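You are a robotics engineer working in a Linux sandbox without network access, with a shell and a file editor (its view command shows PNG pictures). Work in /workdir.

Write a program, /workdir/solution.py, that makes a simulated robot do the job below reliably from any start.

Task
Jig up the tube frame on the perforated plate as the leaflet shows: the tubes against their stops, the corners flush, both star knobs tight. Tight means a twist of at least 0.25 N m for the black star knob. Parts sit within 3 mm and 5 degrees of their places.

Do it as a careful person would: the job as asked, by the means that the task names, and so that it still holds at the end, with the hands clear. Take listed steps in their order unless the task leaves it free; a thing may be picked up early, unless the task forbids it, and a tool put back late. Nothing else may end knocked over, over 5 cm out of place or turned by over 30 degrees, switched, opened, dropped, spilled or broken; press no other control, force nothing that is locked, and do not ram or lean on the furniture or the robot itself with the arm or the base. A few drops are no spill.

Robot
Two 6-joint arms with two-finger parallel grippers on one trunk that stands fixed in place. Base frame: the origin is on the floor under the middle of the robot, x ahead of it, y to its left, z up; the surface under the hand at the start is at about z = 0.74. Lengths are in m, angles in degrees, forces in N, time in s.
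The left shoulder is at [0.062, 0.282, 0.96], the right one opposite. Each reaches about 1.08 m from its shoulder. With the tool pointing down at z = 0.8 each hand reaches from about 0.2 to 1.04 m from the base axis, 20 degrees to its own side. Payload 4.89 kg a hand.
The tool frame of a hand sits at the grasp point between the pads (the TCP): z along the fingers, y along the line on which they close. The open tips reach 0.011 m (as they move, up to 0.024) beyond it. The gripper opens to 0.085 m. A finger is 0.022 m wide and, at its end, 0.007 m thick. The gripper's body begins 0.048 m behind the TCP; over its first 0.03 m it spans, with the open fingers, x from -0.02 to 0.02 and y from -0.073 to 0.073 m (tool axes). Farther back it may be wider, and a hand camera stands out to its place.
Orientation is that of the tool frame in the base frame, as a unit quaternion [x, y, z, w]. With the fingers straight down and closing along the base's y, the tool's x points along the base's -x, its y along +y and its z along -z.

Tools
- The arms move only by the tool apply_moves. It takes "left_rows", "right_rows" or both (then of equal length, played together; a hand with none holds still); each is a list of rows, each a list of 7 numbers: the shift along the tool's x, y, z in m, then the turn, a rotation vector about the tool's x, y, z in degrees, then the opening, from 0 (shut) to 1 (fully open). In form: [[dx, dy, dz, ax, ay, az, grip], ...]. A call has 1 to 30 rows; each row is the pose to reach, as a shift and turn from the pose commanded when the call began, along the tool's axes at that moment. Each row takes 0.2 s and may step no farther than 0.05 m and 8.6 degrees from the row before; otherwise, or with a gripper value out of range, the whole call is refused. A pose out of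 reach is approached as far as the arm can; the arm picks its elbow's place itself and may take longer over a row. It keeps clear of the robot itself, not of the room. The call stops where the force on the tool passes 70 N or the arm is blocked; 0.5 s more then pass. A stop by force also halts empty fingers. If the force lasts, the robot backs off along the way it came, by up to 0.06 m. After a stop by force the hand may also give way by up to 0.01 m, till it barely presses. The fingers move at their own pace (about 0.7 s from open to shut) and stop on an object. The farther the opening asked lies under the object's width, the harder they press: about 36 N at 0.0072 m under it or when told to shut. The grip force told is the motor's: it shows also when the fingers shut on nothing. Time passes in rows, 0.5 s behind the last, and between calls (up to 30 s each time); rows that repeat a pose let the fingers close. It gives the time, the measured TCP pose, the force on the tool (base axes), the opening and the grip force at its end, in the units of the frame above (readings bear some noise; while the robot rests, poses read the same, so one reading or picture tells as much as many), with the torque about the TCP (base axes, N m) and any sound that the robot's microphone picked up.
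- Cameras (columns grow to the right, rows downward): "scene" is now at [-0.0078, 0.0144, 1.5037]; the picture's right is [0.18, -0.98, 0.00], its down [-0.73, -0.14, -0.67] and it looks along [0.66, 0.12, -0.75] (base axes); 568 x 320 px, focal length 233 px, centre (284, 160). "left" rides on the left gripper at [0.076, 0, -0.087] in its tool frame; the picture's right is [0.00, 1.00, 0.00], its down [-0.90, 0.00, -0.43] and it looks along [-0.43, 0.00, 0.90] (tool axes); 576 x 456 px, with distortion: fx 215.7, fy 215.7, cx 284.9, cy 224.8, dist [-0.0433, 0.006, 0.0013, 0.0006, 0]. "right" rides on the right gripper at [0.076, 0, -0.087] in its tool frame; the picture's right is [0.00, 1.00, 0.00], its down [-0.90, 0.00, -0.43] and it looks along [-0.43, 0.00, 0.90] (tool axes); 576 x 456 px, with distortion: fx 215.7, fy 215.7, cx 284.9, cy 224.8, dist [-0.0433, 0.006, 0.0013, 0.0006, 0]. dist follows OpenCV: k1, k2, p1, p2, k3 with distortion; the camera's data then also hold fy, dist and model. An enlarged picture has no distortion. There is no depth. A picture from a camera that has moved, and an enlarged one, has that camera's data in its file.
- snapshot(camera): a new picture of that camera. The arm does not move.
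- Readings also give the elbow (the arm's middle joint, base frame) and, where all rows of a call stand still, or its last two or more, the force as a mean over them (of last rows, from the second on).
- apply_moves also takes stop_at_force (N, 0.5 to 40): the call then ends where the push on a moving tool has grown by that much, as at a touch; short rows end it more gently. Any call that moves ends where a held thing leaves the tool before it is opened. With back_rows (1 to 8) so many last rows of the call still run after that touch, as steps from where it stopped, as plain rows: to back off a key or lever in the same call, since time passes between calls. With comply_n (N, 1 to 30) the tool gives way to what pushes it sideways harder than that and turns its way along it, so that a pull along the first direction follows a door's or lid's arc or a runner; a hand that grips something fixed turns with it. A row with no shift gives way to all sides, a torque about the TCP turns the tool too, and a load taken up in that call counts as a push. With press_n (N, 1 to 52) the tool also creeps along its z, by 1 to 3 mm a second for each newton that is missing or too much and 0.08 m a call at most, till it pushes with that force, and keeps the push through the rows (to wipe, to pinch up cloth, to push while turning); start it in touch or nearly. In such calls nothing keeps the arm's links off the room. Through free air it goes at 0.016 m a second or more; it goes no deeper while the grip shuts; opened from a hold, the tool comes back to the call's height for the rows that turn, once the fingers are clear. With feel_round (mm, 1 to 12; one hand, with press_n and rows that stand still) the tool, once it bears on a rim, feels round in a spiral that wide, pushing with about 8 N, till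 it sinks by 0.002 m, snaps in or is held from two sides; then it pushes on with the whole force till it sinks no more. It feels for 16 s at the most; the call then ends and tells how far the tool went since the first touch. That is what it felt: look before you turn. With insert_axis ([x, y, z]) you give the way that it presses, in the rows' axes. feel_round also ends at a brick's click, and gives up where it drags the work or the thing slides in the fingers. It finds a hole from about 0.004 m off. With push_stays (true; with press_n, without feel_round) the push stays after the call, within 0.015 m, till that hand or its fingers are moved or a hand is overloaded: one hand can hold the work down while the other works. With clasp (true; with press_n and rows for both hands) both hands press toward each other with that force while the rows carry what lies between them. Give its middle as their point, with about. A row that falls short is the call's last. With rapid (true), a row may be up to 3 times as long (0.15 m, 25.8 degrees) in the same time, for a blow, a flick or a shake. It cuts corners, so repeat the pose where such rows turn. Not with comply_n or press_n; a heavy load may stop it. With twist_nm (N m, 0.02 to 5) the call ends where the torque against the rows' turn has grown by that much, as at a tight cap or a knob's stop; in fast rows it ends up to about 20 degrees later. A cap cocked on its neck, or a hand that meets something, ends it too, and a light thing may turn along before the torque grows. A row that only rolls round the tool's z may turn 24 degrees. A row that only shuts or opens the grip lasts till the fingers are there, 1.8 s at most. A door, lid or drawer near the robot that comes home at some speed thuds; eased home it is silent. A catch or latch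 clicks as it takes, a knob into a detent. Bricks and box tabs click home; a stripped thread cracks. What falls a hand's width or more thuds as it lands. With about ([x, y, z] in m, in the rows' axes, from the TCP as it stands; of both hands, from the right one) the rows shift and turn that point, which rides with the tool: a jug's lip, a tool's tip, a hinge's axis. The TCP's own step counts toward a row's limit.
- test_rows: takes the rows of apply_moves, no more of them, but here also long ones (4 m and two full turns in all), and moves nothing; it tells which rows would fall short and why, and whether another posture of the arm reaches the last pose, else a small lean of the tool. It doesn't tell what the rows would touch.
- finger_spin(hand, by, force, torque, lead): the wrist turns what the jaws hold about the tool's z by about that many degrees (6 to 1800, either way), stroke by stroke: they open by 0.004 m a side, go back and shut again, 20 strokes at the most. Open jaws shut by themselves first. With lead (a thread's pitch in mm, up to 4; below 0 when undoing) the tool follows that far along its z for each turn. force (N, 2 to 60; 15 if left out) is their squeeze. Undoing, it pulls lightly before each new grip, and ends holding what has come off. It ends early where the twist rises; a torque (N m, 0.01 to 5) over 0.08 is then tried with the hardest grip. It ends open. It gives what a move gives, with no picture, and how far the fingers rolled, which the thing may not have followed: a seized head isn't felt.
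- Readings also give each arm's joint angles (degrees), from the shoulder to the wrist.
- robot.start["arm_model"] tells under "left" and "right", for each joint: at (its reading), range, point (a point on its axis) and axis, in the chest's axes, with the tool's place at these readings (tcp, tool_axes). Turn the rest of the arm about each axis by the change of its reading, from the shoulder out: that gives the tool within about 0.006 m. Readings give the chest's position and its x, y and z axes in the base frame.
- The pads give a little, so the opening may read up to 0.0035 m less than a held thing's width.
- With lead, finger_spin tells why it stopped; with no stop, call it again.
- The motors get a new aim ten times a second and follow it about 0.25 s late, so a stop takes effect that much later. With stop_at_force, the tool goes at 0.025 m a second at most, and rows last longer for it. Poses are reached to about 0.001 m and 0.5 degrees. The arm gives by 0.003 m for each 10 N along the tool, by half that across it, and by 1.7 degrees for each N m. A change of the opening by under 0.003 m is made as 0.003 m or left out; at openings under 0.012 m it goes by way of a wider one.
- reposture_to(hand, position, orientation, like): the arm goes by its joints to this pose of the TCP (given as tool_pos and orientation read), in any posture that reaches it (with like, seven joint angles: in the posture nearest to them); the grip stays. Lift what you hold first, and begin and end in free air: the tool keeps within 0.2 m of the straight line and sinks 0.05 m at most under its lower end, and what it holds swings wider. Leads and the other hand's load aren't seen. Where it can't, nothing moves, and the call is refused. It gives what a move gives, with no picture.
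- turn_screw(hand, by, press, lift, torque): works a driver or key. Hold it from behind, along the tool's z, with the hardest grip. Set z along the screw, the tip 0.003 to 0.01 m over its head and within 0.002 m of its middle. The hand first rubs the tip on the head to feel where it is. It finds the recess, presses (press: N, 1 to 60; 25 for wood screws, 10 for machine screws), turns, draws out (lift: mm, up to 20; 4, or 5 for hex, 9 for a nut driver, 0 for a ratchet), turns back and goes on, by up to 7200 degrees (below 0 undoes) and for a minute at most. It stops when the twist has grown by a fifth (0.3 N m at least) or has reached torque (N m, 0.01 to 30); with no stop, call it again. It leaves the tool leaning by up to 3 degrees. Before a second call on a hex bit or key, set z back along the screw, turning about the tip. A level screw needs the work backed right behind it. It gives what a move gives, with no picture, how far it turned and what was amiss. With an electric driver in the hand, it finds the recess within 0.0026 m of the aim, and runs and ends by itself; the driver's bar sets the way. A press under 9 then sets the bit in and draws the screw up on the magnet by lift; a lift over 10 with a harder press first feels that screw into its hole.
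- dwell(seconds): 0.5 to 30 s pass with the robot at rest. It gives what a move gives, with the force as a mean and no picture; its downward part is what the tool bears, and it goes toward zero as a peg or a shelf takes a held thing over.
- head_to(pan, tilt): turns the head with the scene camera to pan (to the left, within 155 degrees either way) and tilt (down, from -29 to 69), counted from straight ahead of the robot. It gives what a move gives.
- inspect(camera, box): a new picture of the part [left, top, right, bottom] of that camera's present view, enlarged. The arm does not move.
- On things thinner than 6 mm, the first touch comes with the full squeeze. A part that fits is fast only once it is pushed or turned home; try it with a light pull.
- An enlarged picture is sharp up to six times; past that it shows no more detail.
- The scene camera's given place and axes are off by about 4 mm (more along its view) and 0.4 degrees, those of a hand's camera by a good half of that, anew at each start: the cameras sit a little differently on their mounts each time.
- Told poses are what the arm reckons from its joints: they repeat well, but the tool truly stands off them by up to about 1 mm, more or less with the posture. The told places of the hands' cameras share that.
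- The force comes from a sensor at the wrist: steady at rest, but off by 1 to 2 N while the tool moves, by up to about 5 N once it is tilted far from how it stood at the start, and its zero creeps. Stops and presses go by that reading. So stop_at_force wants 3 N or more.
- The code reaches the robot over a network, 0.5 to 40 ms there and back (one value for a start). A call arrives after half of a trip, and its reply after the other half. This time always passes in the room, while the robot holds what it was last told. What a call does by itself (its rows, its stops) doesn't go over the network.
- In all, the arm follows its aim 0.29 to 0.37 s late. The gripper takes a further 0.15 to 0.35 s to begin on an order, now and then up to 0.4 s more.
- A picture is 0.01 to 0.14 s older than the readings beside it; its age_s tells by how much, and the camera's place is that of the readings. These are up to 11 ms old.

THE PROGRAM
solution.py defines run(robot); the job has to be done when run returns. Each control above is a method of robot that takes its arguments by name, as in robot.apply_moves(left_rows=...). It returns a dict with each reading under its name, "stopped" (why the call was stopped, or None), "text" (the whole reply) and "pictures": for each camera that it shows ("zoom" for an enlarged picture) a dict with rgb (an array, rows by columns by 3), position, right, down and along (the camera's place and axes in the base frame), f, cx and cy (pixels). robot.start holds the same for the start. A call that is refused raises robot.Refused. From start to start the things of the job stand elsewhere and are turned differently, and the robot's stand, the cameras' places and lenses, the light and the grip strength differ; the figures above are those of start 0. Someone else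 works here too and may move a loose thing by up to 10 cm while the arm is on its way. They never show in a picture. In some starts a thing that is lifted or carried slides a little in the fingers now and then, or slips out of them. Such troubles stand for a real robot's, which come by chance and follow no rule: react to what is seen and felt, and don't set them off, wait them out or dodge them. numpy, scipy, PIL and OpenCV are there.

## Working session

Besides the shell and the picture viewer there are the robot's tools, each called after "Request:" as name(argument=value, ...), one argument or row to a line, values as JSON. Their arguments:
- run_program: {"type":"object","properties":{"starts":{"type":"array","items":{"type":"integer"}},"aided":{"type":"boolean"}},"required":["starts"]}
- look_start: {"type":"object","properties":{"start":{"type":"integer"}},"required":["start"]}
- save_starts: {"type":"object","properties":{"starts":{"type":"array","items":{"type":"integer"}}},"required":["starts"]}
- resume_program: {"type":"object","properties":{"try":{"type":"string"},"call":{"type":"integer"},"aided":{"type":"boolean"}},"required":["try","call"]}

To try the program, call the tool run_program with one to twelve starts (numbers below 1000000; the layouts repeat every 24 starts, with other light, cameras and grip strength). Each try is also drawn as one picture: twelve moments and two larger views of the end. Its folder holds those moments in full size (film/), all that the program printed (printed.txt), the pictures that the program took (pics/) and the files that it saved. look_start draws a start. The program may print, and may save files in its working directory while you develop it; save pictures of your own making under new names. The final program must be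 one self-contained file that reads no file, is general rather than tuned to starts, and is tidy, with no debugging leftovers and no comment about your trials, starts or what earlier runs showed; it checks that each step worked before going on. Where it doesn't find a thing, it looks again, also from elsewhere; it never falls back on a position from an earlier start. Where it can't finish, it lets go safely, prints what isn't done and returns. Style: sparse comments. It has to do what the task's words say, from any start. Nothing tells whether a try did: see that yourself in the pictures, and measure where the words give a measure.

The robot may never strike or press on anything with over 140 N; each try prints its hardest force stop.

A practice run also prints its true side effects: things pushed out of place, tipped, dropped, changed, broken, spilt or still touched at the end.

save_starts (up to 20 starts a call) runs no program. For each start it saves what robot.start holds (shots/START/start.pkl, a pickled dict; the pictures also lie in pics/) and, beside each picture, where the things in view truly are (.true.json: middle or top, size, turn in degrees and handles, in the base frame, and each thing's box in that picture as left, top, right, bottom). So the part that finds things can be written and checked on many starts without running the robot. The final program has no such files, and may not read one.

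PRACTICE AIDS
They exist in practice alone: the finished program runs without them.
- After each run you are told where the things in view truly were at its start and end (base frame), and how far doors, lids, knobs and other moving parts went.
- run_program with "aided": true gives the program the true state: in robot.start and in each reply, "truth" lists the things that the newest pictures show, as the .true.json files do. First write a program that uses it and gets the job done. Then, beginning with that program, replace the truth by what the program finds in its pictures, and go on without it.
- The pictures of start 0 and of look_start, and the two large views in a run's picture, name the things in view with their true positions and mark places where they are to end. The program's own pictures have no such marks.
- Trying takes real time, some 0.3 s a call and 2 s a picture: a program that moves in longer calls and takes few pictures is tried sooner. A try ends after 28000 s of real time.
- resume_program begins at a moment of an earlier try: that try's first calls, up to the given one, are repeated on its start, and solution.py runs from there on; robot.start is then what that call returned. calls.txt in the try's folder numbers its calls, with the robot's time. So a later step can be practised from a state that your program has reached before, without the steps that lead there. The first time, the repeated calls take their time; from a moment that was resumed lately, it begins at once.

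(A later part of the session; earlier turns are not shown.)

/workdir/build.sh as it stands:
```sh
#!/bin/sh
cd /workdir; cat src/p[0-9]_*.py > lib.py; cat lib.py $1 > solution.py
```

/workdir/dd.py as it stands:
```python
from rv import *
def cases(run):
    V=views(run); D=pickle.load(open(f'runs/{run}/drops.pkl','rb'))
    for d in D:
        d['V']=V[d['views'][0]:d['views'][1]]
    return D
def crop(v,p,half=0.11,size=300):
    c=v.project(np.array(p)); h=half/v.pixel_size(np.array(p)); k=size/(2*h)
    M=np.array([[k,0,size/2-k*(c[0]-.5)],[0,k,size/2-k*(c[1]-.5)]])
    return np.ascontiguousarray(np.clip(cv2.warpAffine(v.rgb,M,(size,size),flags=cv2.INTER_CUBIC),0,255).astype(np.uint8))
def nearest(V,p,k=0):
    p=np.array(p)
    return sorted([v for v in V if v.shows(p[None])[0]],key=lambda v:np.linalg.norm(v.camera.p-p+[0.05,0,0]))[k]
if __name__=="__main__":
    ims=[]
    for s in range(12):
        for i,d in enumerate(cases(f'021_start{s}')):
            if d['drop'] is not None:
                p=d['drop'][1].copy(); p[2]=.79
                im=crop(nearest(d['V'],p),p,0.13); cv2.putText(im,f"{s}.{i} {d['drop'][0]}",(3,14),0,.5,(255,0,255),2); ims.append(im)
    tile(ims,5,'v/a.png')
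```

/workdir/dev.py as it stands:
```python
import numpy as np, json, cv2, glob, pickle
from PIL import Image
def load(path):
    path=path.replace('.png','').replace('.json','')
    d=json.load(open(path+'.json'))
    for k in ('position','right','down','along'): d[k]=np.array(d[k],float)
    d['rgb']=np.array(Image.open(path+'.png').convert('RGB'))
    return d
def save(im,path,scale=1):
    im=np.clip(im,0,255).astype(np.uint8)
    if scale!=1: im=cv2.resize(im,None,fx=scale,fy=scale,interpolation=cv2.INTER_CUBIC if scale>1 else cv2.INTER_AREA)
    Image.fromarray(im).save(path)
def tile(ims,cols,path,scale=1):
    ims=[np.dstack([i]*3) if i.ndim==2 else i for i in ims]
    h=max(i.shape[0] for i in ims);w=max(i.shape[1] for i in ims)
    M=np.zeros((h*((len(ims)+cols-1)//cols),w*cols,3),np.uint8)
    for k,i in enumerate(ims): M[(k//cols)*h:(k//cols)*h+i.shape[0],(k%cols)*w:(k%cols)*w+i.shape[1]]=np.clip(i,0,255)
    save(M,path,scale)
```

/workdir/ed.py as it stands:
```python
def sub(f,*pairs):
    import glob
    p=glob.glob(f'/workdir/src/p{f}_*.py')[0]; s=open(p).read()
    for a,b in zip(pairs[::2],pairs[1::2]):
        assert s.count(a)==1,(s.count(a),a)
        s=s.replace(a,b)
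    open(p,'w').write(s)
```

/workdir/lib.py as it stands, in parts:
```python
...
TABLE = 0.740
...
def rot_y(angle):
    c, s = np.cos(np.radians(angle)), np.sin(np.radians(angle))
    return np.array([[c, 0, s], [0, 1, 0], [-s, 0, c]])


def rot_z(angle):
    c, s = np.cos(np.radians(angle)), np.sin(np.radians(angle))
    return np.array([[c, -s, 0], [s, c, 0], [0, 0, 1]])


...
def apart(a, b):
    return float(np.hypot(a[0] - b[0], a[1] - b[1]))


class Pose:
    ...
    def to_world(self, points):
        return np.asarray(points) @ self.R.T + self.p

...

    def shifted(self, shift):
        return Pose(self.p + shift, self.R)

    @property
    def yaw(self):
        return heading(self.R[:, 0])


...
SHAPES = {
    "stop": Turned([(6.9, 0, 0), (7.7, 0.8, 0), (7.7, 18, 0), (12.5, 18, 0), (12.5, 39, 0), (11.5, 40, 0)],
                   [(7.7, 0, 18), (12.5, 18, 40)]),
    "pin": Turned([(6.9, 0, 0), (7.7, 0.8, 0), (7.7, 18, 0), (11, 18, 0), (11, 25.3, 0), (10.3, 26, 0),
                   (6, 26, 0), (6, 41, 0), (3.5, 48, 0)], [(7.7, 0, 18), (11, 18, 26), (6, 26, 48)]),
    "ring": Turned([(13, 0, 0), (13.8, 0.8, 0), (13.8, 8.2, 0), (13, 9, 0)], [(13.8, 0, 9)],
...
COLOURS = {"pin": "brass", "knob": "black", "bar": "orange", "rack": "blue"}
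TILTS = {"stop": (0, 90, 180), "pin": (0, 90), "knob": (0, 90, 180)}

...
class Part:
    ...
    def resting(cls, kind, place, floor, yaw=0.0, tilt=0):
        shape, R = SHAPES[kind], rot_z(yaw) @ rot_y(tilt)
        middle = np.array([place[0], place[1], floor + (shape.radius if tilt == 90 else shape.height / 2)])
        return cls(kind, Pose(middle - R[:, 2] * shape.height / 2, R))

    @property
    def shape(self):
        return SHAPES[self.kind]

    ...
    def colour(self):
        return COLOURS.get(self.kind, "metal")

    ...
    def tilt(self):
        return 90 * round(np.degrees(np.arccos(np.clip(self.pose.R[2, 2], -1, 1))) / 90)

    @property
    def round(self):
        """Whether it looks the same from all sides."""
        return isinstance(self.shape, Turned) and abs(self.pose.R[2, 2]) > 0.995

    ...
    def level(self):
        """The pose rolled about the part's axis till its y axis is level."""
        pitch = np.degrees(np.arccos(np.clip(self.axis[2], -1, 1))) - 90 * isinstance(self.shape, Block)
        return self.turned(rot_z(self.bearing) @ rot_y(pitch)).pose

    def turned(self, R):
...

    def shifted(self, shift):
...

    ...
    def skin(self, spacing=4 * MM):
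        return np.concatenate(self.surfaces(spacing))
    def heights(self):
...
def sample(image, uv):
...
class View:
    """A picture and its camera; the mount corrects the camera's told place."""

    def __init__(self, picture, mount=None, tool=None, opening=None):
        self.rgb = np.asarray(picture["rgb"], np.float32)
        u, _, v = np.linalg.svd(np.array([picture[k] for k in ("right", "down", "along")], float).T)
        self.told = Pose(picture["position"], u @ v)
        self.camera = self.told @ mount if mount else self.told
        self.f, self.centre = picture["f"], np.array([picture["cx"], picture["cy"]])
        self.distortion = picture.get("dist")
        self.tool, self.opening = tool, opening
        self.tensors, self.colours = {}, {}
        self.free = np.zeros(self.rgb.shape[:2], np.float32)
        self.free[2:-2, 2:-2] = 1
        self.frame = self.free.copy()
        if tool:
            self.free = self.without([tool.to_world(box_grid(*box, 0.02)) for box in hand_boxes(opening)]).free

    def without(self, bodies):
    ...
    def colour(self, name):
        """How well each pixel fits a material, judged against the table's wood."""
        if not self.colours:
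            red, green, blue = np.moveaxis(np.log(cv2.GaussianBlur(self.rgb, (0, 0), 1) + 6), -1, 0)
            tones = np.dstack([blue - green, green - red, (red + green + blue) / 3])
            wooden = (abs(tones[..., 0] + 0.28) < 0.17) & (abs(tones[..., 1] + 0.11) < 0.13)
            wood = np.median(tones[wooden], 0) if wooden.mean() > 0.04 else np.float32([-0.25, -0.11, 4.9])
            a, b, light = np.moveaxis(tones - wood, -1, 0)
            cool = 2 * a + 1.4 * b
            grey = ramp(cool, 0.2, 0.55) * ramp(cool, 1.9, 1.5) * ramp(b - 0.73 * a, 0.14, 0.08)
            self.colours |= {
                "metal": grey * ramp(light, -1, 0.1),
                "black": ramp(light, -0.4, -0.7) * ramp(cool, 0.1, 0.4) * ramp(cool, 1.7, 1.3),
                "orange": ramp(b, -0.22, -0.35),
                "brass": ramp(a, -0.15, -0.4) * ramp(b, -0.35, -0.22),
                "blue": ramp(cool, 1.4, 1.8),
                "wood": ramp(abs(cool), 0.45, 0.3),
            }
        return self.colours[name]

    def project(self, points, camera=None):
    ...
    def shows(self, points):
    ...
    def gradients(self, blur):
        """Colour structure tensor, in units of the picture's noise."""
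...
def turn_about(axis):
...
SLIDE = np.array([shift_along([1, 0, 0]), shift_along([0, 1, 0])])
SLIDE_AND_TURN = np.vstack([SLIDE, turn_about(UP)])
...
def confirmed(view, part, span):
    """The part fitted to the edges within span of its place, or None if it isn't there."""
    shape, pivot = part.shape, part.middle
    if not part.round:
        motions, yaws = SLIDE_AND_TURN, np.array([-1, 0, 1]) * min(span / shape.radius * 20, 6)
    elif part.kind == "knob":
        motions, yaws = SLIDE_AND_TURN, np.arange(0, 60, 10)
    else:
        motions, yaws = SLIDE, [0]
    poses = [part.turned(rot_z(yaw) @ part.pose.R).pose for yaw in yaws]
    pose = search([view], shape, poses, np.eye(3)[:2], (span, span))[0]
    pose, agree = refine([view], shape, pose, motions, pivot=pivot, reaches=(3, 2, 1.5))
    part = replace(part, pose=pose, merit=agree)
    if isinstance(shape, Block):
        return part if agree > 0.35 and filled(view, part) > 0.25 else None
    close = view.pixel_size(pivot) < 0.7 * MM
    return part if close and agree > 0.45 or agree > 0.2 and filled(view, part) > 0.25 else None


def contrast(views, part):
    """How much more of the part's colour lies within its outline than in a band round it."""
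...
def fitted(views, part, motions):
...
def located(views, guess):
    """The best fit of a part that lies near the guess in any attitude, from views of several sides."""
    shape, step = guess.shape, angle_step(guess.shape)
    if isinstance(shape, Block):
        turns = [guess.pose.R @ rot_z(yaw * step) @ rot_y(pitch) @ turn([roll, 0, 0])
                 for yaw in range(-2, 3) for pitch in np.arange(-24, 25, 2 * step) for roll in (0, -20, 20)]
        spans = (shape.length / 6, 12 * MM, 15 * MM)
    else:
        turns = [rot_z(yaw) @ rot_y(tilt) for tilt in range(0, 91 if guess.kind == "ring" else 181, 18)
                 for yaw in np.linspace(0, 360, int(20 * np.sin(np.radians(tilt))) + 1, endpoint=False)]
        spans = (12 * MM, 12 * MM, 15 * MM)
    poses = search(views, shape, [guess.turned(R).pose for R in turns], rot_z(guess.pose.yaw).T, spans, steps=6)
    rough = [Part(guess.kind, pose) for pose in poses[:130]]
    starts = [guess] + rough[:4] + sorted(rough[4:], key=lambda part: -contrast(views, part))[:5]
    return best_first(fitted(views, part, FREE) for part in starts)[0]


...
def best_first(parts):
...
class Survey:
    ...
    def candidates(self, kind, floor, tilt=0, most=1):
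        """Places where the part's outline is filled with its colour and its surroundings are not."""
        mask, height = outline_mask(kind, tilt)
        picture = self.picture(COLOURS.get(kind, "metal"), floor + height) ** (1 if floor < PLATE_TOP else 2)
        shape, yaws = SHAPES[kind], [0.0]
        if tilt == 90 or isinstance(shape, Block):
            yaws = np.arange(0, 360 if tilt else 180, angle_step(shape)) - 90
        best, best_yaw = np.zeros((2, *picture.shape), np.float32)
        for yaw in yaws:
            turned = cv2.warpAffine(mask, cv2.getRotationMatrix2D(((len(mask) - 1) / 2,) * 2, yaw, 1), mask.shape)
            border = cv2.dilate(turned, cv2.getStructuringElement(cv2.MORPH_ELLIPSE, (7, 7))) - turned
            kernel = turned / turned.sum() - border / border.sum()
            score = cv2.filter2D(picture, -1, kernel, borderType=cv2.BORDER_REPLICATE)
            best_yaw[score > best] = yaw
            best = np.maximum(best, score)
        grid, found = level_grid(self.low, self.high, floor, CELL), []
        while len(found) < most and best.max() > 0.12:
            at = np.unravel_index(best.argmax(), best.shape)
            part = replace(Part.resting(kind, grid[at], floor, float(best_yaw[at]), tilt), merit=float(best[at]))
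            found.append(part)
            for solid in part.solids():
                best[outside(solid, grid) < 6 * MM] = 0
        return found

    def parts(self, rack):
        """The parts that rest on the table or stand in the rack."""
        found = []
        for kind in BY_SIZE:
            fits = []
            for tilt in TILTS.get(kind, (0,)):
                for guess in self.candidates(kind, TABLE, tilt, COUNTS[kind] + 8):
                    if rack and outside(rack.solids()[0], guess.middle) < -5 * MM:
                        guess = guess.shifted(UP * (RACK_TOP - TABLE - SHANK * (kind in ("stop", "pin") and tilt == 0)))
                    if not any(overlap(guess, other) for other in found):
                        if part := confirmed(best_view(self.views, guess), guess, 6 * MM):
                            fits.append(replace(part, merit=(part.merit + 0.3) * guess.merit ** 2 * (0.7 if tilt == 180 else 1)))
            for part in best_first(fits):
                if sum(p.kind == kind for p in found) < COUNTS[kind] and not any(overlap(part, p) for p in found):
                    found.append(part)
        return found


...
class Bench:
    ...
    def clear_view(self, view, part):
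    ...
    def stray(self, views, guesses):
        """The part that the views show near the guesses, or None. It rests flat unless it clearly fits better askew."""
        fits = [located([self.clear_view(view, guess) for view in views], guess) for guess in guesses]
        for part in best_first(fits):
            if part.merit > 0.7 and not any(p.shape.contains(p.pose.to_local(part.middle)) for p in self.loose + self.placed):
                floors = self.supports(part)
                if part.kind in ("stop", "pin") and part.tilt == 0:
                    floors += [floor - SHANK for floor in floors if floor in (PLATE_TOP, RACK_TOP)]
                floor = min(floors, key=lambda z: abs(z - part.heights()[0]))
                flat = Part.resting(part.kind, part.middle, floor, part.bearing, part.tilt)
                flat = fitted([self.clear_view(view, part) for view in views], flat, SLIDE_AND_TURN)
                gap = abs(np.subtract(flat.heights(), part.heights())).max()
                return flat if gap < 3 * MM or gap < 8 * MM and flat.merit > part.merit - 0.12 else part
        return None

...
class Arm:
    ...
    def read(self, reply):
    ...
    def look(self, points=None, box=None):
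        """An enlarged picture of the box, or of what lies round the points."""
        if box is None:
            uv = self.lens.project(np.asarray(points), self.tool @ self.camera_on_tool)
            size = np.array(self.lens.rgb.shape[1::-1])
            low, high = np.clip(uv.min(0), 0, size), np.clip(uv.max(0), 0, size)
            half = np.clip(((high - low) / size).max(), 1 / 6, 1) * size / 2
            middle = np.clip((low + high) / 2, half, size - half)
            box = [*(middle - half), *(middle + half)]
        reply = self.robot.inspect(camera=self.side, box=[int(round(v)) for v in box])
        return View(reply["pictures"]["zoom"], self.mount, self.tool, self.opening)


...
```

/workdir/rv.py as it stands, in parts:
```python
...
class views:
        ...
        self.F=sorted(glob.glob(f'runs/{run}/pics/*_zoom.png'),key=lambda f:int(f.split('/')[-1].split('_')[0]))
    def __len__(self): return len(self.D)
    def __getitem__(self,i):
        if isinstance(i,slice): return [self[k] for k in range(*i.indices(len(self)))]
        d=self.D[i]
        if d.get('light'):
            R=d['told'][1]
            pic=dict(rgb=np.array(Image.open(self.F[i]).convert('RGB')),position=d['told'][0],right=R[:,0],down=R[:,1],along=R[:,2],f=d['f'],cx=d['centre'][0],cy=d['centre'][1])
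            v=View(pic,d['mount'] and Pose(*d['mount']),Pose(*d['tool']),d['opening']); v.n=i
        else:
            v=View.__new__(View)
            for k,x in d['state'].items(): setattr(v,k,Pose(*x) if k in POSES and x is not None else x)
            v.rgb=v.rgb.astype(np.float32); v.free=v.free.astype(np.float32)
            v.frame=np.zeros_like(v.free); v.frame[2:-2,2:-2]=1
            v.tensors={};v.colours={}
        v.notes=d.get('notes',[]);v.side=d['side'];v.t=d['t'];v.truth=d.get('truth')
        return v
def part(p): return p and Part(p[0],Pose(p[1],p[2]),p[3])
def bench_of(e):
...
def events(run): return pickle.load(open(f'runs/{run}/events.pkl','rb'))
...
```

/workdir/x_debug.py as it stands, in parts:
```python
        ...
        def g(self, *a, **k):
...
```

```bash
cd /workdir && for s in 24 26 28 29; do mv runs/023_start$s/views_l.pkl runs/023_start$s/views.pkl; done; cat > t_x.py <<'EOF'
from rv import *
from dd import crop
ims=[]
for run,pick in (('023_start28',[4]),('023_start26',[10,11]),('023_start24',[15])):
    V=views(run); E=[e for e in events(run) if e['what']=='study']
    for k in pick:
        e=E[k]; g=part(e['args'][0]); print(run,k,g.kind,g.middle,e['n'],e.get('result') and e['result'][3])
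        for v in V[e['n']:e['n']+4]: ims.append(crop(v,g.middle,0.09,400))
tile(ims,4,'v/a.png')
EOF
python t_x.py
```

```text
023_start28 4 stop [0.60687069 0.08183864 0.7965    ] 108 None
023_start26 10 knob [ 0.649162   -0.05193917  0.819     ] 227 None
023_start26 11 knob [0.643162   0.03406083 0.806     ] 231 None
023_start24 15 knob [0.77081205 0.33432579 0.753     ] 366 1.0131082638672062
```

View /workdir/v/a.png

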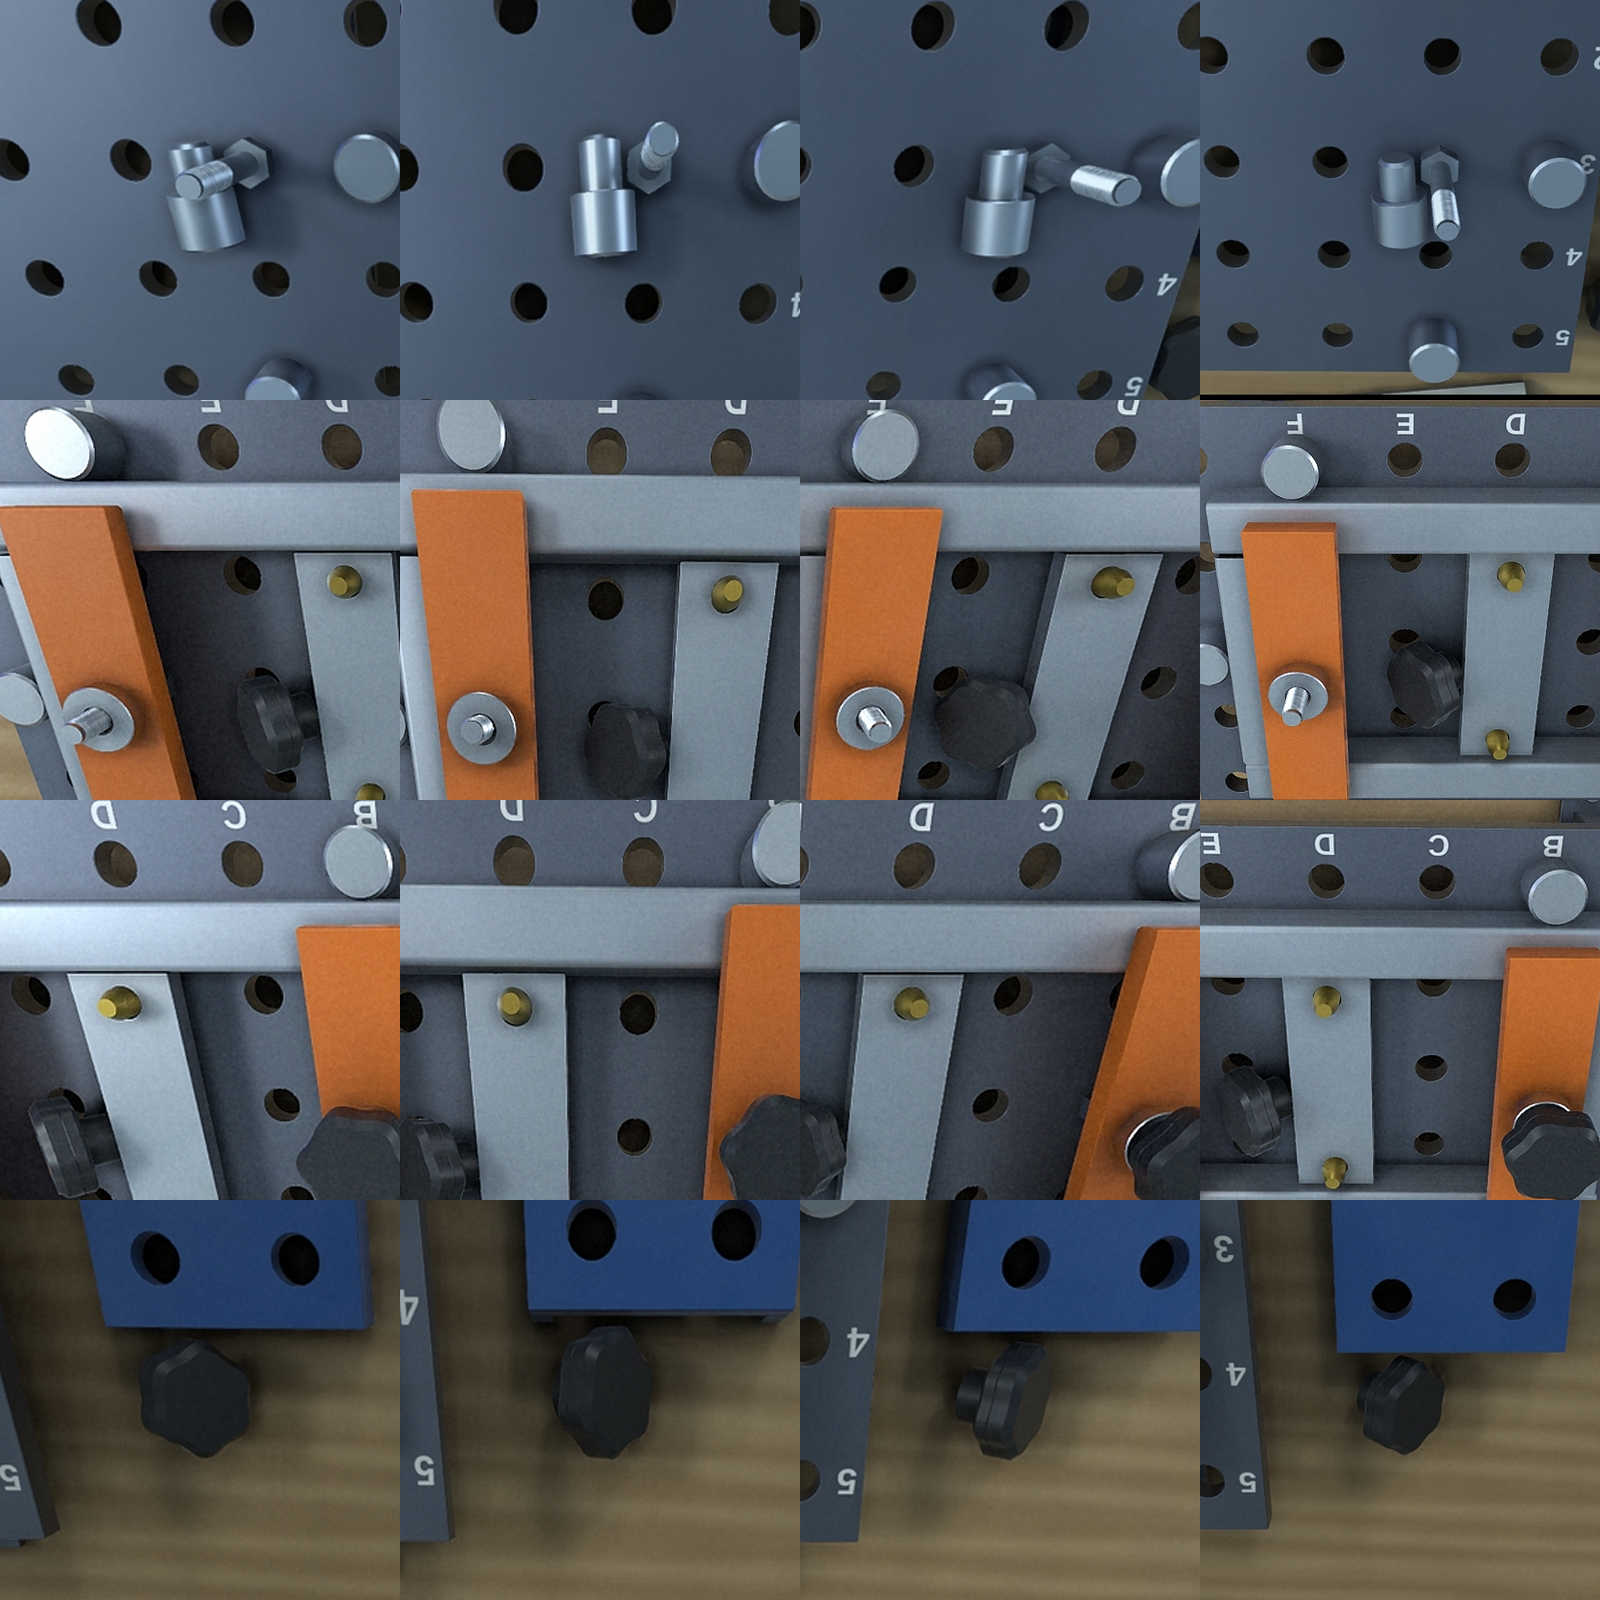

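```bash
cd /workdir && cat > t_x.py <<'EOF'
from rv import *
np.set_printoptions(precision=2,suppress=True,linewidth=200)
for run in ('023_start28','023_start26'):
    V=views(run); e=events(run)[0]; b=bench_of(e)
    for i in list(range(0,16,2))+list(range(100,112))+[227,228]:
        v=V[i]
        red, green, blue = np.moveaxis(np.log(cv2.GaussianBlur(v.rgb, (0, 0), 1) + 6), -1, 0)
        tones = np.dstack([blue - green, green - red, (red + green + blue) / 3])
        wooden = (abs(tones[..., 0] + 0.28) < 0.17) & (abs(tones[..., 1] + 0.11) < 0.13)
        pts=b.plate.to_world(np.array([[x,y,0] for x in (-.075,-.025,.025,.075) for y in np.arange(-.125,.13,.05)]))
        ok=v.shows(pts)
        pl=np.median(sample(tones,v.project(pts[ok])),0) if ok.sum()>3 else None
        print(i,v.side[0],'wood',round(wooden.mean(),2),np.median(tones[wooden],0) if wooden.any() else None,'plate',pl,'mean',tones.mean((0,1)))
EOF
python t_x.py
```

```text
0 l wood 0.33 [-0.26 -0.15  4.61] plate [0.15 0.1  4.41] mean [0.   0.04 4.43]
2 l wood 0.21 [-0.25 -0.14  4.63] plate [0.15 0.1  4.38] mean [0.04 0.06 4.38]
4 l wood 0.46 [-0.28 -0.15  4.64] plate [0.14 0.08 4.59] mean [-0.11 -0.04  4.49]
6 l wood 0.65 [-0.28 -0.15  4.62] plate None mean [-0.17 -0.02  4.46]
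8 r wood 0.35 [-0.21 -0.06  4.95] plate [0.2  0.2  4.53] mean [0.02 0.11 4.71]
10 r wood 0.2 [-0.21 -0.06  4.78] plate [0.2  0.19 4.41] mean [0.07 0.14 4.46]
12 r wood 0.51 [-0.2  -0.06  4.95] plate [0.21 0.21 4.42] mean [-0.04  0.06  4.75]
14 r wood 0.6 [-0.22 -0.06  4.87] plate None mean [-0.11  0.04  4.84]
100 l wood 0.55 [-0.28 -0.15  4.65] plate [0.12 0.07 4.74] mean [-0.12 -0.06  4.58]
101 l wood 0.64 [-0.28 -0.15  4.59] plate None mean [-0.16 -0.03  4.41]
102 l wood 0.42 [-0.28 -0.15  4.67] plate None mean [-0.12  0.02  4.45]
103 r wood 0.28 [-0.21 -0.05  4.59] plate [0.2  0.19 4.52] mean [0.05 0.1  4.58]
104 r wood 0.45 [-0.2  -0.06  4.91] plate [0.21 0.2  4.37] mean [-0.03  0.08  4.7 ]
105 r wood 0.5 [-0.21 -0.06  4.92] plate [0.21 0.2  4.41] mean [-0.05  0.04  4.76]
106 r wood 0.61 [-0.22 -0.06  4.93] plate None mean [-0.11  0.03  4.89]
107 r wood 0.46 [-0.21 -0.06  4.97] plate None mean [-0.06  0.09  4.85]
108 r wood 0.11 [-0.16 -0.02  4.01] plate [0.17 0.17 4.77] mean [0.13 0.14 4.56]
109 r wood 0.09 [-0.17 -0.02  4.  ] plate [0.19 0.18 4.62] mean [0.16 0.17 4.4 ]
110 r wood 0.11 [-0.21 -0.05  4.52] plate [0.21 0.2  4.45] mean [0.19 0.2  4.36]
111 r wood 0.1 [-0.2  -0.04  4.09] plate [0.2  0.19 4.48] mean [0.14 0.16 4.34]
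227 r wood 0.37 [-0.23 -0.07  4.81] plate [0.16 0.17 4.38] mean [-0.11 -0.03  4.52]
228 r wood 0.44 [-0.23 -0.07  4.86] plate [-0.23 -0.19  4.74] mean [-0.14 -0.05  4.62]
0 l wood 0.34 [-0.29 -0.2   4.72] plate [0.11 0.04 4.49] mean [-0.03 -0.01  4.52]
2 l wood 0.22 [-0.29 -0.2   4.69] plate [0.1  0.05 4.4 ] mean [-0.01  0.    4.41]
4 l wood 0.48 [-0.3  -0.2   4.67] plate [0.11 0.04 4.6 ] mean [-0.15 -0.09  4.53]
6 l wood 0.67 [-0.3  -0.19  4.55] plate None mean [-0.2  -0.07  4.4 ]
8 r wood 0.37 [-0.25 -0.1   4.87] plate [0.14 0.13 4.49] mean [-0.03  0.06  4.63]
10 r wood 0.23 [-0.25 -0.11  4.86] plate [0.15 0.13 4.5 ] mean [0.02 0.08 4.54]
12 r wood 0.53 [-0.24 -0.1   4.96] plate [0.14 0.13 4.51] mean [-0.09  0.01  4.78]
14 r wood 0.62 [-0.25 -0.1   5.01] plate None mean [-0.14 -0.01  4.97]
100 r wood 0.56 [-0.24 -0.1   5.02] plate [0.14 0.12 4.6 ] mean [-0.1   0.    4.86]
101 r wood 0.58 [-0.25 -0.1   4.94] plate [0.11 0.12 4.81] mean [-0.12 -0.03  4.83]
102 r wood 0.63 [-0.25 -0.1   5.06] plate None mean [-0.15 -0.01  5.02]
103 r wood 0.55 [-0.25 -0.11  5.01] plate None mean [-0.12  0.03  4.92]
104 l wood 0.42 [-0.29 -0.19  4.7 ] plate [0.1  0.04 4.47] mean [-0.07 -0.03  4.54]
105 l wood 0.49 [-0.3  -0.19  4.78] plate [0.1  0.03 4.75] mean [-0.15 -0.09  4.64]
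106 l wood 0.64 [-0.3  -0.19  4.67] plate [0.06 0.02 5.13] mean [-0.17 -0.12  4.61]
107 l wood 0.67 [-0.3  -0.19  4.63] plate None mean [-0.2  -0.07  4.48]
108 l wood 0.46 [-0.3  -0.19  4.72] plate None mean [-0.15 -0.04  4.53]
109 r wood 0.64 [-0.23 -0.1   4.97] plate [0.14 0.13 4.54] mean [-0.11 -0.02  4.81]
110 r wood 0.57 [-0.24 -0.1   4.85] plate [0.14 0.13 4.55] mean [-0.09 -0.01  4.69]
111 r wood 0.61 [-0.25 -0.11  5.03] plate [0.14 0.12 4.76] mean [-0.11 -0.02  4.85]
227 r wood 0.41 [-0.23 -0.1   4.95] plate [0.1  0.1  4.45] mean [-0.08 -0.04  4.71]
228 r wood 0.18 [-0.23 -0.1   4.87] plate [0.1  0.08 4.41] mean [-0.04 -0.02  4.58]
```

```bash
cd /workdir && cp -r src src_023 && python - <<'EOF'
from ed import sub
# ---- geometry
sub(1,
'''TILTS = {"stop": (0, 90, 180), "pin": (0, 90), "knob": (0, 90, 180)}''',
'''TILTS = {"stop": (0, 90, 180), "pin": (0, 90), "knob": (0, 45, 90, 180)}''',
'''        shape, R = SHAPES[kind], rot_z(yaw) @ rot_y(tilt)
        middle = np.array([place[0], place[1], floor + (shape.radius if tilt == 90 else shape.height / 2)])
        return cls(kind, Pose(middle - R[:, 2] * shape.height / 2, R))
''',
'''        shape, R = SHAPES[kind], rot_z(yaw) @ rot_y(tilt)
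        lowest = min(z * R[2, 2] + radius * R[2, 0] for radius, _, *ends in shape.solids for z in ends)
        return cls(kind, Pose([*(place[:2] - R[:2, 2] * shape.height / 2), floor - lowest], R))
''',
'''        return 90 * round(np.degrees(np.arccos(np.clip(self.pose.R[2, 2], -1, 1))) / 90)
''',
'''        """The nearest of the tilts at which the part can rest."""
        return max(TILTS.get(self.kind, (0,)), key=lambda tilt: np.cos(np.radians(tilt) - np.arccos(self.pose.R[2, 2].clip(-1, 1))))
''',
'''    def shifted(self, shift):
        return replace(self, pose=self.pose.shifted(shift))
''',
'''    def shifted(self, shift):
        return replace(self, pose=self.pose.shifted(shift))

    def settled(self, floor):
        rest = Part.resting(self.kind, self.middle, floor, self.bearing, self.tilt)
        return rest if isinstance(self.shape, Block) else rest.turned(rest.pose.R @ self.level.R.T @ self.pose.R)
''')
# ---- camera
sub(2,
'''    """A picture and its camera; the mount corrects the camera's told place."""

    def __init__(self, picture, mount=None, tool=None, opening=None):
''',
'''    """A picture and its camera. The mount corrects the camera's told place; wood is the table's usual tone."""

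    def __init__(self, picture, mount=None, tool=None, opening=None, wood=(-0.25, -0.11, 4.9)):
''',
'''        self.tensors, self.colours = {}, {}
''',
'''        self.tensors, self.colours = {}, {}
        red, green, blue = np.moveaxis(np.log(cv2.GaussianBlur(self.rgb, (0, 0), 1) + 6), -1, 0)
        tones = np.dstack([blue - green, green - red, (red + green + blue) / 3])
        wooden = (abs(tones[..., 0] + 0.28) < 0.17) & (abs(tones[..., 1] + 0.11) < 0.13)
        self.wood = np.median(tones[wooden], 0) if wooden.mean() > 0.2 else np.float32(wood)
        self.tones = tones - self.wood
''',
'''            red, green, blue = np.moveaxis(np.log(cv2.GaussianBlur(self.rgb, (0, 0), 1) + 6), -1, 0)
            tones = np.dstack([blue - green, green - red, (red + green + blue) / 3])
            wooden = (abs(tones[..., 0] + 0.28) < 0.17) & (abs(tones[..., 1] + 0.11) < 0.13)
            wood = np.median(tones[wooden], 0) if wooden.mean() > 0.04 else np.float32([-0.25, -0.11, 4.9])
            a, b, light = np.moveaxis(tones - wood, -1, 0)
''',
'''            a, b, light = np.moveaxis(self.tones, -1, 0)
''')
sub(4,
'''self.mount, self.tool, self.opening)''','''self.mount, self.tool, self.opening, self.lens.wood)''')
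# ---- finding
sub(3,
'''    if not part.round:
        motions, yaws = SLIDE_AND_TURN, np.array([-1, 0, 1]) * min(span / shape.radius * 20, 6)
    elif part.kind == "knob":
        motions, yaws = SLIDE_AND_TURN, np.arange(0, 60, 10)
    else:
        motions, yaws = SLIDE, [0]
    poses = [part.turned(rot_z(yaw) @ part.pose.R).pose for yaw in yaws]
''',
'''    motions, yaws, spins = SLIDE, [0], [0]
    if not part.round:
        motions, yaws = SLIDE_AND_TURN, np.array([-1, 0, 1]) * min(span / shape.radius * 20, 6)
    if part.kind == "knob":
        motions, spins = np.vstack([motions, turn_about(part.axis)]), range(0, 60, 10)
    poses = [part.turned(rot_z(yaw) @ part.pose.R @ rot_z(spin)).pose for yaw, spin in product(yaws, spins)]
''',
'''        turns = [rot_z(yaw) @ rot_y(tilt) for tilt in range(0, 91 if guess.kind == "ring" else 181, 18)
                 for yaw in np.linspace(0, 360, int(20 * np.sin(np.radians(tilt))) + 1, endpoint=False)]
''',
'''        turns = [rot_z(yaw) @ rot_y(tilt) @ rot_z(spin) for tilt in range(0, 91 if guess.kind == "ring" else 181, 18)
                 for yaw in np.linspace(0, 360, int(20 * np.sin(np.radians(tilt))) + 1, endpoint=False)
                 for spin in ((0, 20, 40) if guess.kind == "knob" else (0,))]
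''',
'''        if tilt == 90 or isinstance(shape, Block):''','''        if tilt % 180 or isinstance(shape, Block):''',
'''(0.7 if tilt == 180 else 1)''','''(1 if tilt in (0, 90) else 0.7)''',
'''                flat = Part.resting(part.kind, part.middle, floor, part.bearing, part.tilt)
                flat = fitted([self.clear_view(view, part) for view in views], flat, SLIDE_AND_TURN)
                gap = abs(np.subtract(flat.heights(), part.heights())).max()
''',
'''                flat = fitted([self.clear_view(view, part) for view in views], part.settled(floor), SLIDE_AND_TURN)
                gap = abs(flat.skin(1) - part.skin(1))[:, 2].max()
''')
s=open('rv.py').read()
s=s.replace("Pose(*d['tool']),d['opening']); v.n=i","Pose(*d['tool']),d['opening'],self.wood[d['side']]); v.n=i")
s=s.replace("    def __len__(self)","        self.wood={k:View(load(f'runs/{run}/pics/000_{k}')).wood for k in ('left','right')}\n    def __len__(self)")
open('rv.py','w').write(s)
EOF
ls runs/023_start28/pics | head -8; sh build.sh; cat > t_st.py <<'EOF'
from rv import *
import time
np.set_printoptions(precision=1,suppress=True,linewidth=200)
def tl(p): return np.degrees(np.arccos(np.clip(p.pose.R[2,2],-1,1)))
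for run in sys.argv[1].split(','):
    V=views(run); E=[e for e in events(run) if e['what']=='study']; seen=[]
    for k,e in enumerate(E):
        G=[part(g) for g in e['args']]; b=bench_of(e); g=G[0]
        if len(sys.argv)>2 and g.kind not in sys.argv[2].split(','): continue
        if any(apart(g.middle,m)<.008 and kk==g.kind for kk,m in seen): continue
        seen.append((g.kind,g.middle))
        W=V[e['n']:e['n']+4]; t0=time.time()
        fits=best_first(located([b.clear_view(v,x) for v in W],x) for x in G); f=fits[0]
        c=contrast([b.clear_view(v,f) for v in W],f)
        r=b.stray(W,[f])
        T=[t for v in W for t in v.truth or [] if np.linalg.norm(t['centre']-f.middle)<.02]
        t=min(T,key=lambda t:np.linalg.norm(t['centre']-f.middle),default=None)
        print(run[-2:],k,g.kind,(f.middle-[*b.plate.p[:2],TABLE])*1e3,f"t{tl(f):.0f} agree {f.merit-c:.2f} con {c:.2f} ->",r and f"t{tl(r):.0f} m{r.merit:.2f}",t and (t.get('name'),t['tilt'],(f.middle-t['centre'])*1e3),f"{time.time()-t0:.0f}s",flush=True)
EOF
(python t_st.py 023_start24,023_start29 > v/o1.txt 2>&1 &) ; python t_st.py 023_start26,023_start28; sleep 5; cat v/o1.txt
```

```text
000_left.json
000_left.png
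000_right.json
000_right.png
000_scene.json
000_scene.png
004_zoom.json
004_zoom.png
26 0 stop [-75.9 230.6  26.4] t4 agree 0.50 con 0.68 -> t0 m1.15 ('silver stop', 0, array([-0.7,  0.6,  0.4])) 7s
26 1 pin [  9.8 494.6  10.6] t91 agree 0.35 con 0.85 -> t90 m1.18 ('brass locating pin', 90, array([-0. , -0.4, -0.4])) 33s
26 2 stop [-75.7 279.6  26.4] t2 agree 0.58 con 0.70 -> t0 m1.22 ('silver stop', 0, array([-0.6, -0.4,  0.4])) 11s
26 4 long tube [  13.1 -276.8   11.9] t0 agree 0.97 con 0.83 -> t0 m1.78 ('long square tube', 0, array([ 0.3,  0.3, -0.1])) 37s
26 5 long tube [  -6.5 -226.6   11.8] t1 agree 1.00 con 0.81 -> t0 m1.74 ('long square tube', 0, array([ 0.7,  0.4, -0.2])) 33s
26 6 short tube [-3.7 53.5 66.1] t11 agree 1.00 con 0.38 -> t11 m1.25 ('short square tube', 12, array([ 0.4, -0.4, -0.9])) 5s
26 7 short tube [ 199.5 -350.8   11.7] t0 agree 0.92 con 0.82 -> t0 m1.67 ('short square tube', 0, array([ 0.6,  0.3, -0.3])) 4s
26 8 cross plate [  17.3 -512.     4.7] t1 agree 0.99 con 0.87 -> t0 m1.85 None 5s
26 9 bar [-96.  339.2   6. ] t0 agree 0.87 con 0.93 -> t0 m1.79 ('orange clamp bar', 0, array([0.2, 0.3, 0. ])) 16s
26 10 knob [-41.1 -72.3  61.1] t70 agree 0.19 con 0.38 -> None None 19s
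26 11 knob [-43.7  34.   72.2] t87 agree 0.31 con 0.28 -> None None 25s
26 12 knob [ 42.9 -71.4  60.9] t67 agree 0.14 con 0.36 -> None None 25s
26 13 knob [53.2 35.9 49.9] t74 agree 0.13 con 0.33 -> None None 46s
26 14 knob [ 13.8 -36.5  57. ] t37 agree 0.30 con 0.28 -> t45 m0.58 None 49s
26 15 knob [  13.6 -340.3   16.9] t52 agree 0.62 con 0.79 -> t45 m1.13 None 16s
28 0 stop [-25.2 230.5  25.8] t2 agree 0.66 con 0.70 -> t0 m1.37 ('silver stop', 0, array([-0.3,  0.3, -0.2])) 8s
28 1 stop [-24.3 280.8  26.2] t2 agree 0.64 con 0.73 -> t0 m1.34 ('silver stop', 0, array([-0.5,  0.7,  0.2])) 8s
28 2 stop [ -4.8 217.9  36.8] t90 agree 0.50 con 0.82 -> t90 m1.25 ('silver stop', 90, array([ 0. ,  0.7, -0.2])) 9s
28 3 stop [ 94.7 144.7  62.2] t0 agree 0.70 con 0.35 -> t0 m1.08 ('silver stop', 0, array([0.6, 0.5, 0.2])) 5s
28 4 stop [12.1 82.2 54.4] t86 agree 0.42 con 0.36 -> t90 m0.73 ('silver stop', 90, array([-0. ,  0.1, -0.6])) 7s
28 5 stop [ 425.5 -615.6   12. ] t118 agree 0.28 con 0.00 -> None None 9s
28 6 stop [419.7 626.5   5.7] t124 agree 0.03 con -0.00 -> None None 5s
28 7 stop [ 389.3 -612.5   20.1] t116 agree 0.22 con 0.00 -> None None 4s
28 8 stop [ -99.2 -102.    43.8] t8 agree 0.71 con -0.06 -> None ('silver stop', 0, array([ 0.6, -2.1, -0.2])) 5s
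28 9 stop [103.2  99.6  45. ] t10 agree 0.75 con 0.01 -> None ('silver stop', 0, array([ 3.1, -0.5,  1. ])) 6s
28 10 long tube [ -18.4 -277.9   12.5] t1 agree 0.56 con 0.79 -> t0 m1.35 ('long square tube', 0, array([-0.5,  1. ,  0.5])) 18s
28 11 ring [ -85.6 -123.7   79.4] t84 agree 0.23 con 0.23 -> None None 5s
28 12 ring [ -47.1 -132.    71.6] t94 agree 0.21 con 0.26 -> None None 5s
28 13 ring [  35.4 -136.    64.6] t88 agree 0.17 con 0.08 -> None None 3s
28 16 ring [  70.5 -136.1   69.2] t86 agree 0.09 con 0.14 -> None None 3s
24 0 stop [-25.3 282.5  26.1] t5 agree 0.50 con 0.71 -> t0 m1.18 ('silver stop', 0, array([0.5, 2.8, 0.1])) 7s
24 1 stop [-112.5  186.1   13.5] t89 agree 0.41 con 0.56 -> t90 m0.94 ('silver stop', 90, array([0.3, 1.4, 0.5])) 7s
24 9 long tube [ -34.1 -295.    12. ] t1 agree 0.83 con 0.79 -> t0 m1.50 ('long square tube', 0, array([0.7, 0.3, 0. ])) 34s
24 10 short tube [  83.5 -382.6   11.5] t1 agree 0.70 con 0.79 -> t0 m1.63 ('short square tube', 0, array([ 0.3,  0.8, -0.5])) 5s
24 11 bar [ 27.3 430.7   5.6] t0 agree 0.82 con 0.95 -> t0 m1.73 ('orange clamp bar', 0, array([ 1.1,  1.1, -0.4])) 19s
24 12 ring [-179.1  535.3    5.5] t5 agree 0.57 con 0.62 -> t0 m1.20 ('thrust ring', 180, array([0.7, 0.7, 1.5])) 5s
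24 13 knob [ 74.2 232.5  18. ] t50 agree 0.56 con 0.74 -> t50 m1.30 None 25s
24 14 knob [453.9 286.1  16.6] t139 agree 0.33 con 0.71 -> t2 m1.27 None 20s
29 0 stop [-125.3  229.9   26. ] t2 agree 0.68 con 0.65 -> t0 m1.34 ('silver stop', 0, array([-0.9,  0.6,  0. ])) 6s
29 1 stop [-25.  229.9  25.9] t1 agree 0.63 con 0.69 -> t0 m1.38 ('silver stop', 0, array([-0.5,  0.6, -0.1])) 7s
29 2 stop [-75.3 280.2  26.1] t2 agree 0.62 con 0.68 -> t0 m1.33 ('silver stop', 0, array([-0.9,  0.9,  0.1])) 7s
29 3 stop [-137.9  363.6   12.7] t89 agree 0.49 con 0.66 -> t90 m1.15 ('silver stop', 90, array([-0.5,  0.4, -0.3])) 7s
29 4 stop [ 97.2 291.8  20. ] t1 agree 0.71 con 0.68 -> t0 m1.40 ('silver stop', 0, array([-0.3,  0.5,  0. ])) 5s
29 5 stop [-41.  240.   36.6] t90 agree 0.50 con 0.77 -> t90 m1.27 ('silver stop', 91, array([-0.5,  0.7, -0.4])) 10s
29 6 stop [-36.6 544.1  12.7] t89 agree 0.48 con 0.63 -> t90 m1.12 ('silver stop', 90, array([-0.1,  0.8, -0.3])) 7s
29 7 short tube [384.  270.2  98.8] t24 agree 0.00 con 0.13 -> None None 3s
29 8 short tube [-149.  -374.4   17.3] t47 agree 0.67 con 0.76 -> t47 m1.43 ('short square tube', 135, array([-0.6,  1.3,  1.3])) 5s
```

```bash
cd /workdir && python - <<'EOF'
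from ed import sub
sub(1,'''"knob": (0, 45, 90, 180)''','''"knob": (0, 50, 90, 180)''')
EOF
sh build.sh; cat > t_x.py <<'EOF'
from rv import *
ims=[]
for run,k in (('023_start28',4),('023_start26',14)):
    V=views(run); e=[e for e in events(run) if e['what']=='study'][k]
    for v in V[e['n']:e['n']+4:2]:
        g=v.gradients(1); g=np.sqrt(g[...,0]+g[...,2])
        ims+= [v.rgb, (v.tones[...,2]+1.5)*100, v.colour('metal' if k==4 else 'black')*255]
        print(np.percentile(v.tones[...,2],[1,5,25,50,75,95]).round(2))
tile(ims,3,'v/a.png',0.8)
EOF
python t_x.py
```

```text
[-1.59 -1.04 -0.32 -0.06  0.13  0.33]
[-2.02 -1.17 -0.36 -0.27 -0.21 -0.09]
[-1.83 -1.33 -0.53 -0.1   0.04  0.26]
[-1.53 -1.16 -0.59 -0.25 -0.05  0.2 ]
```

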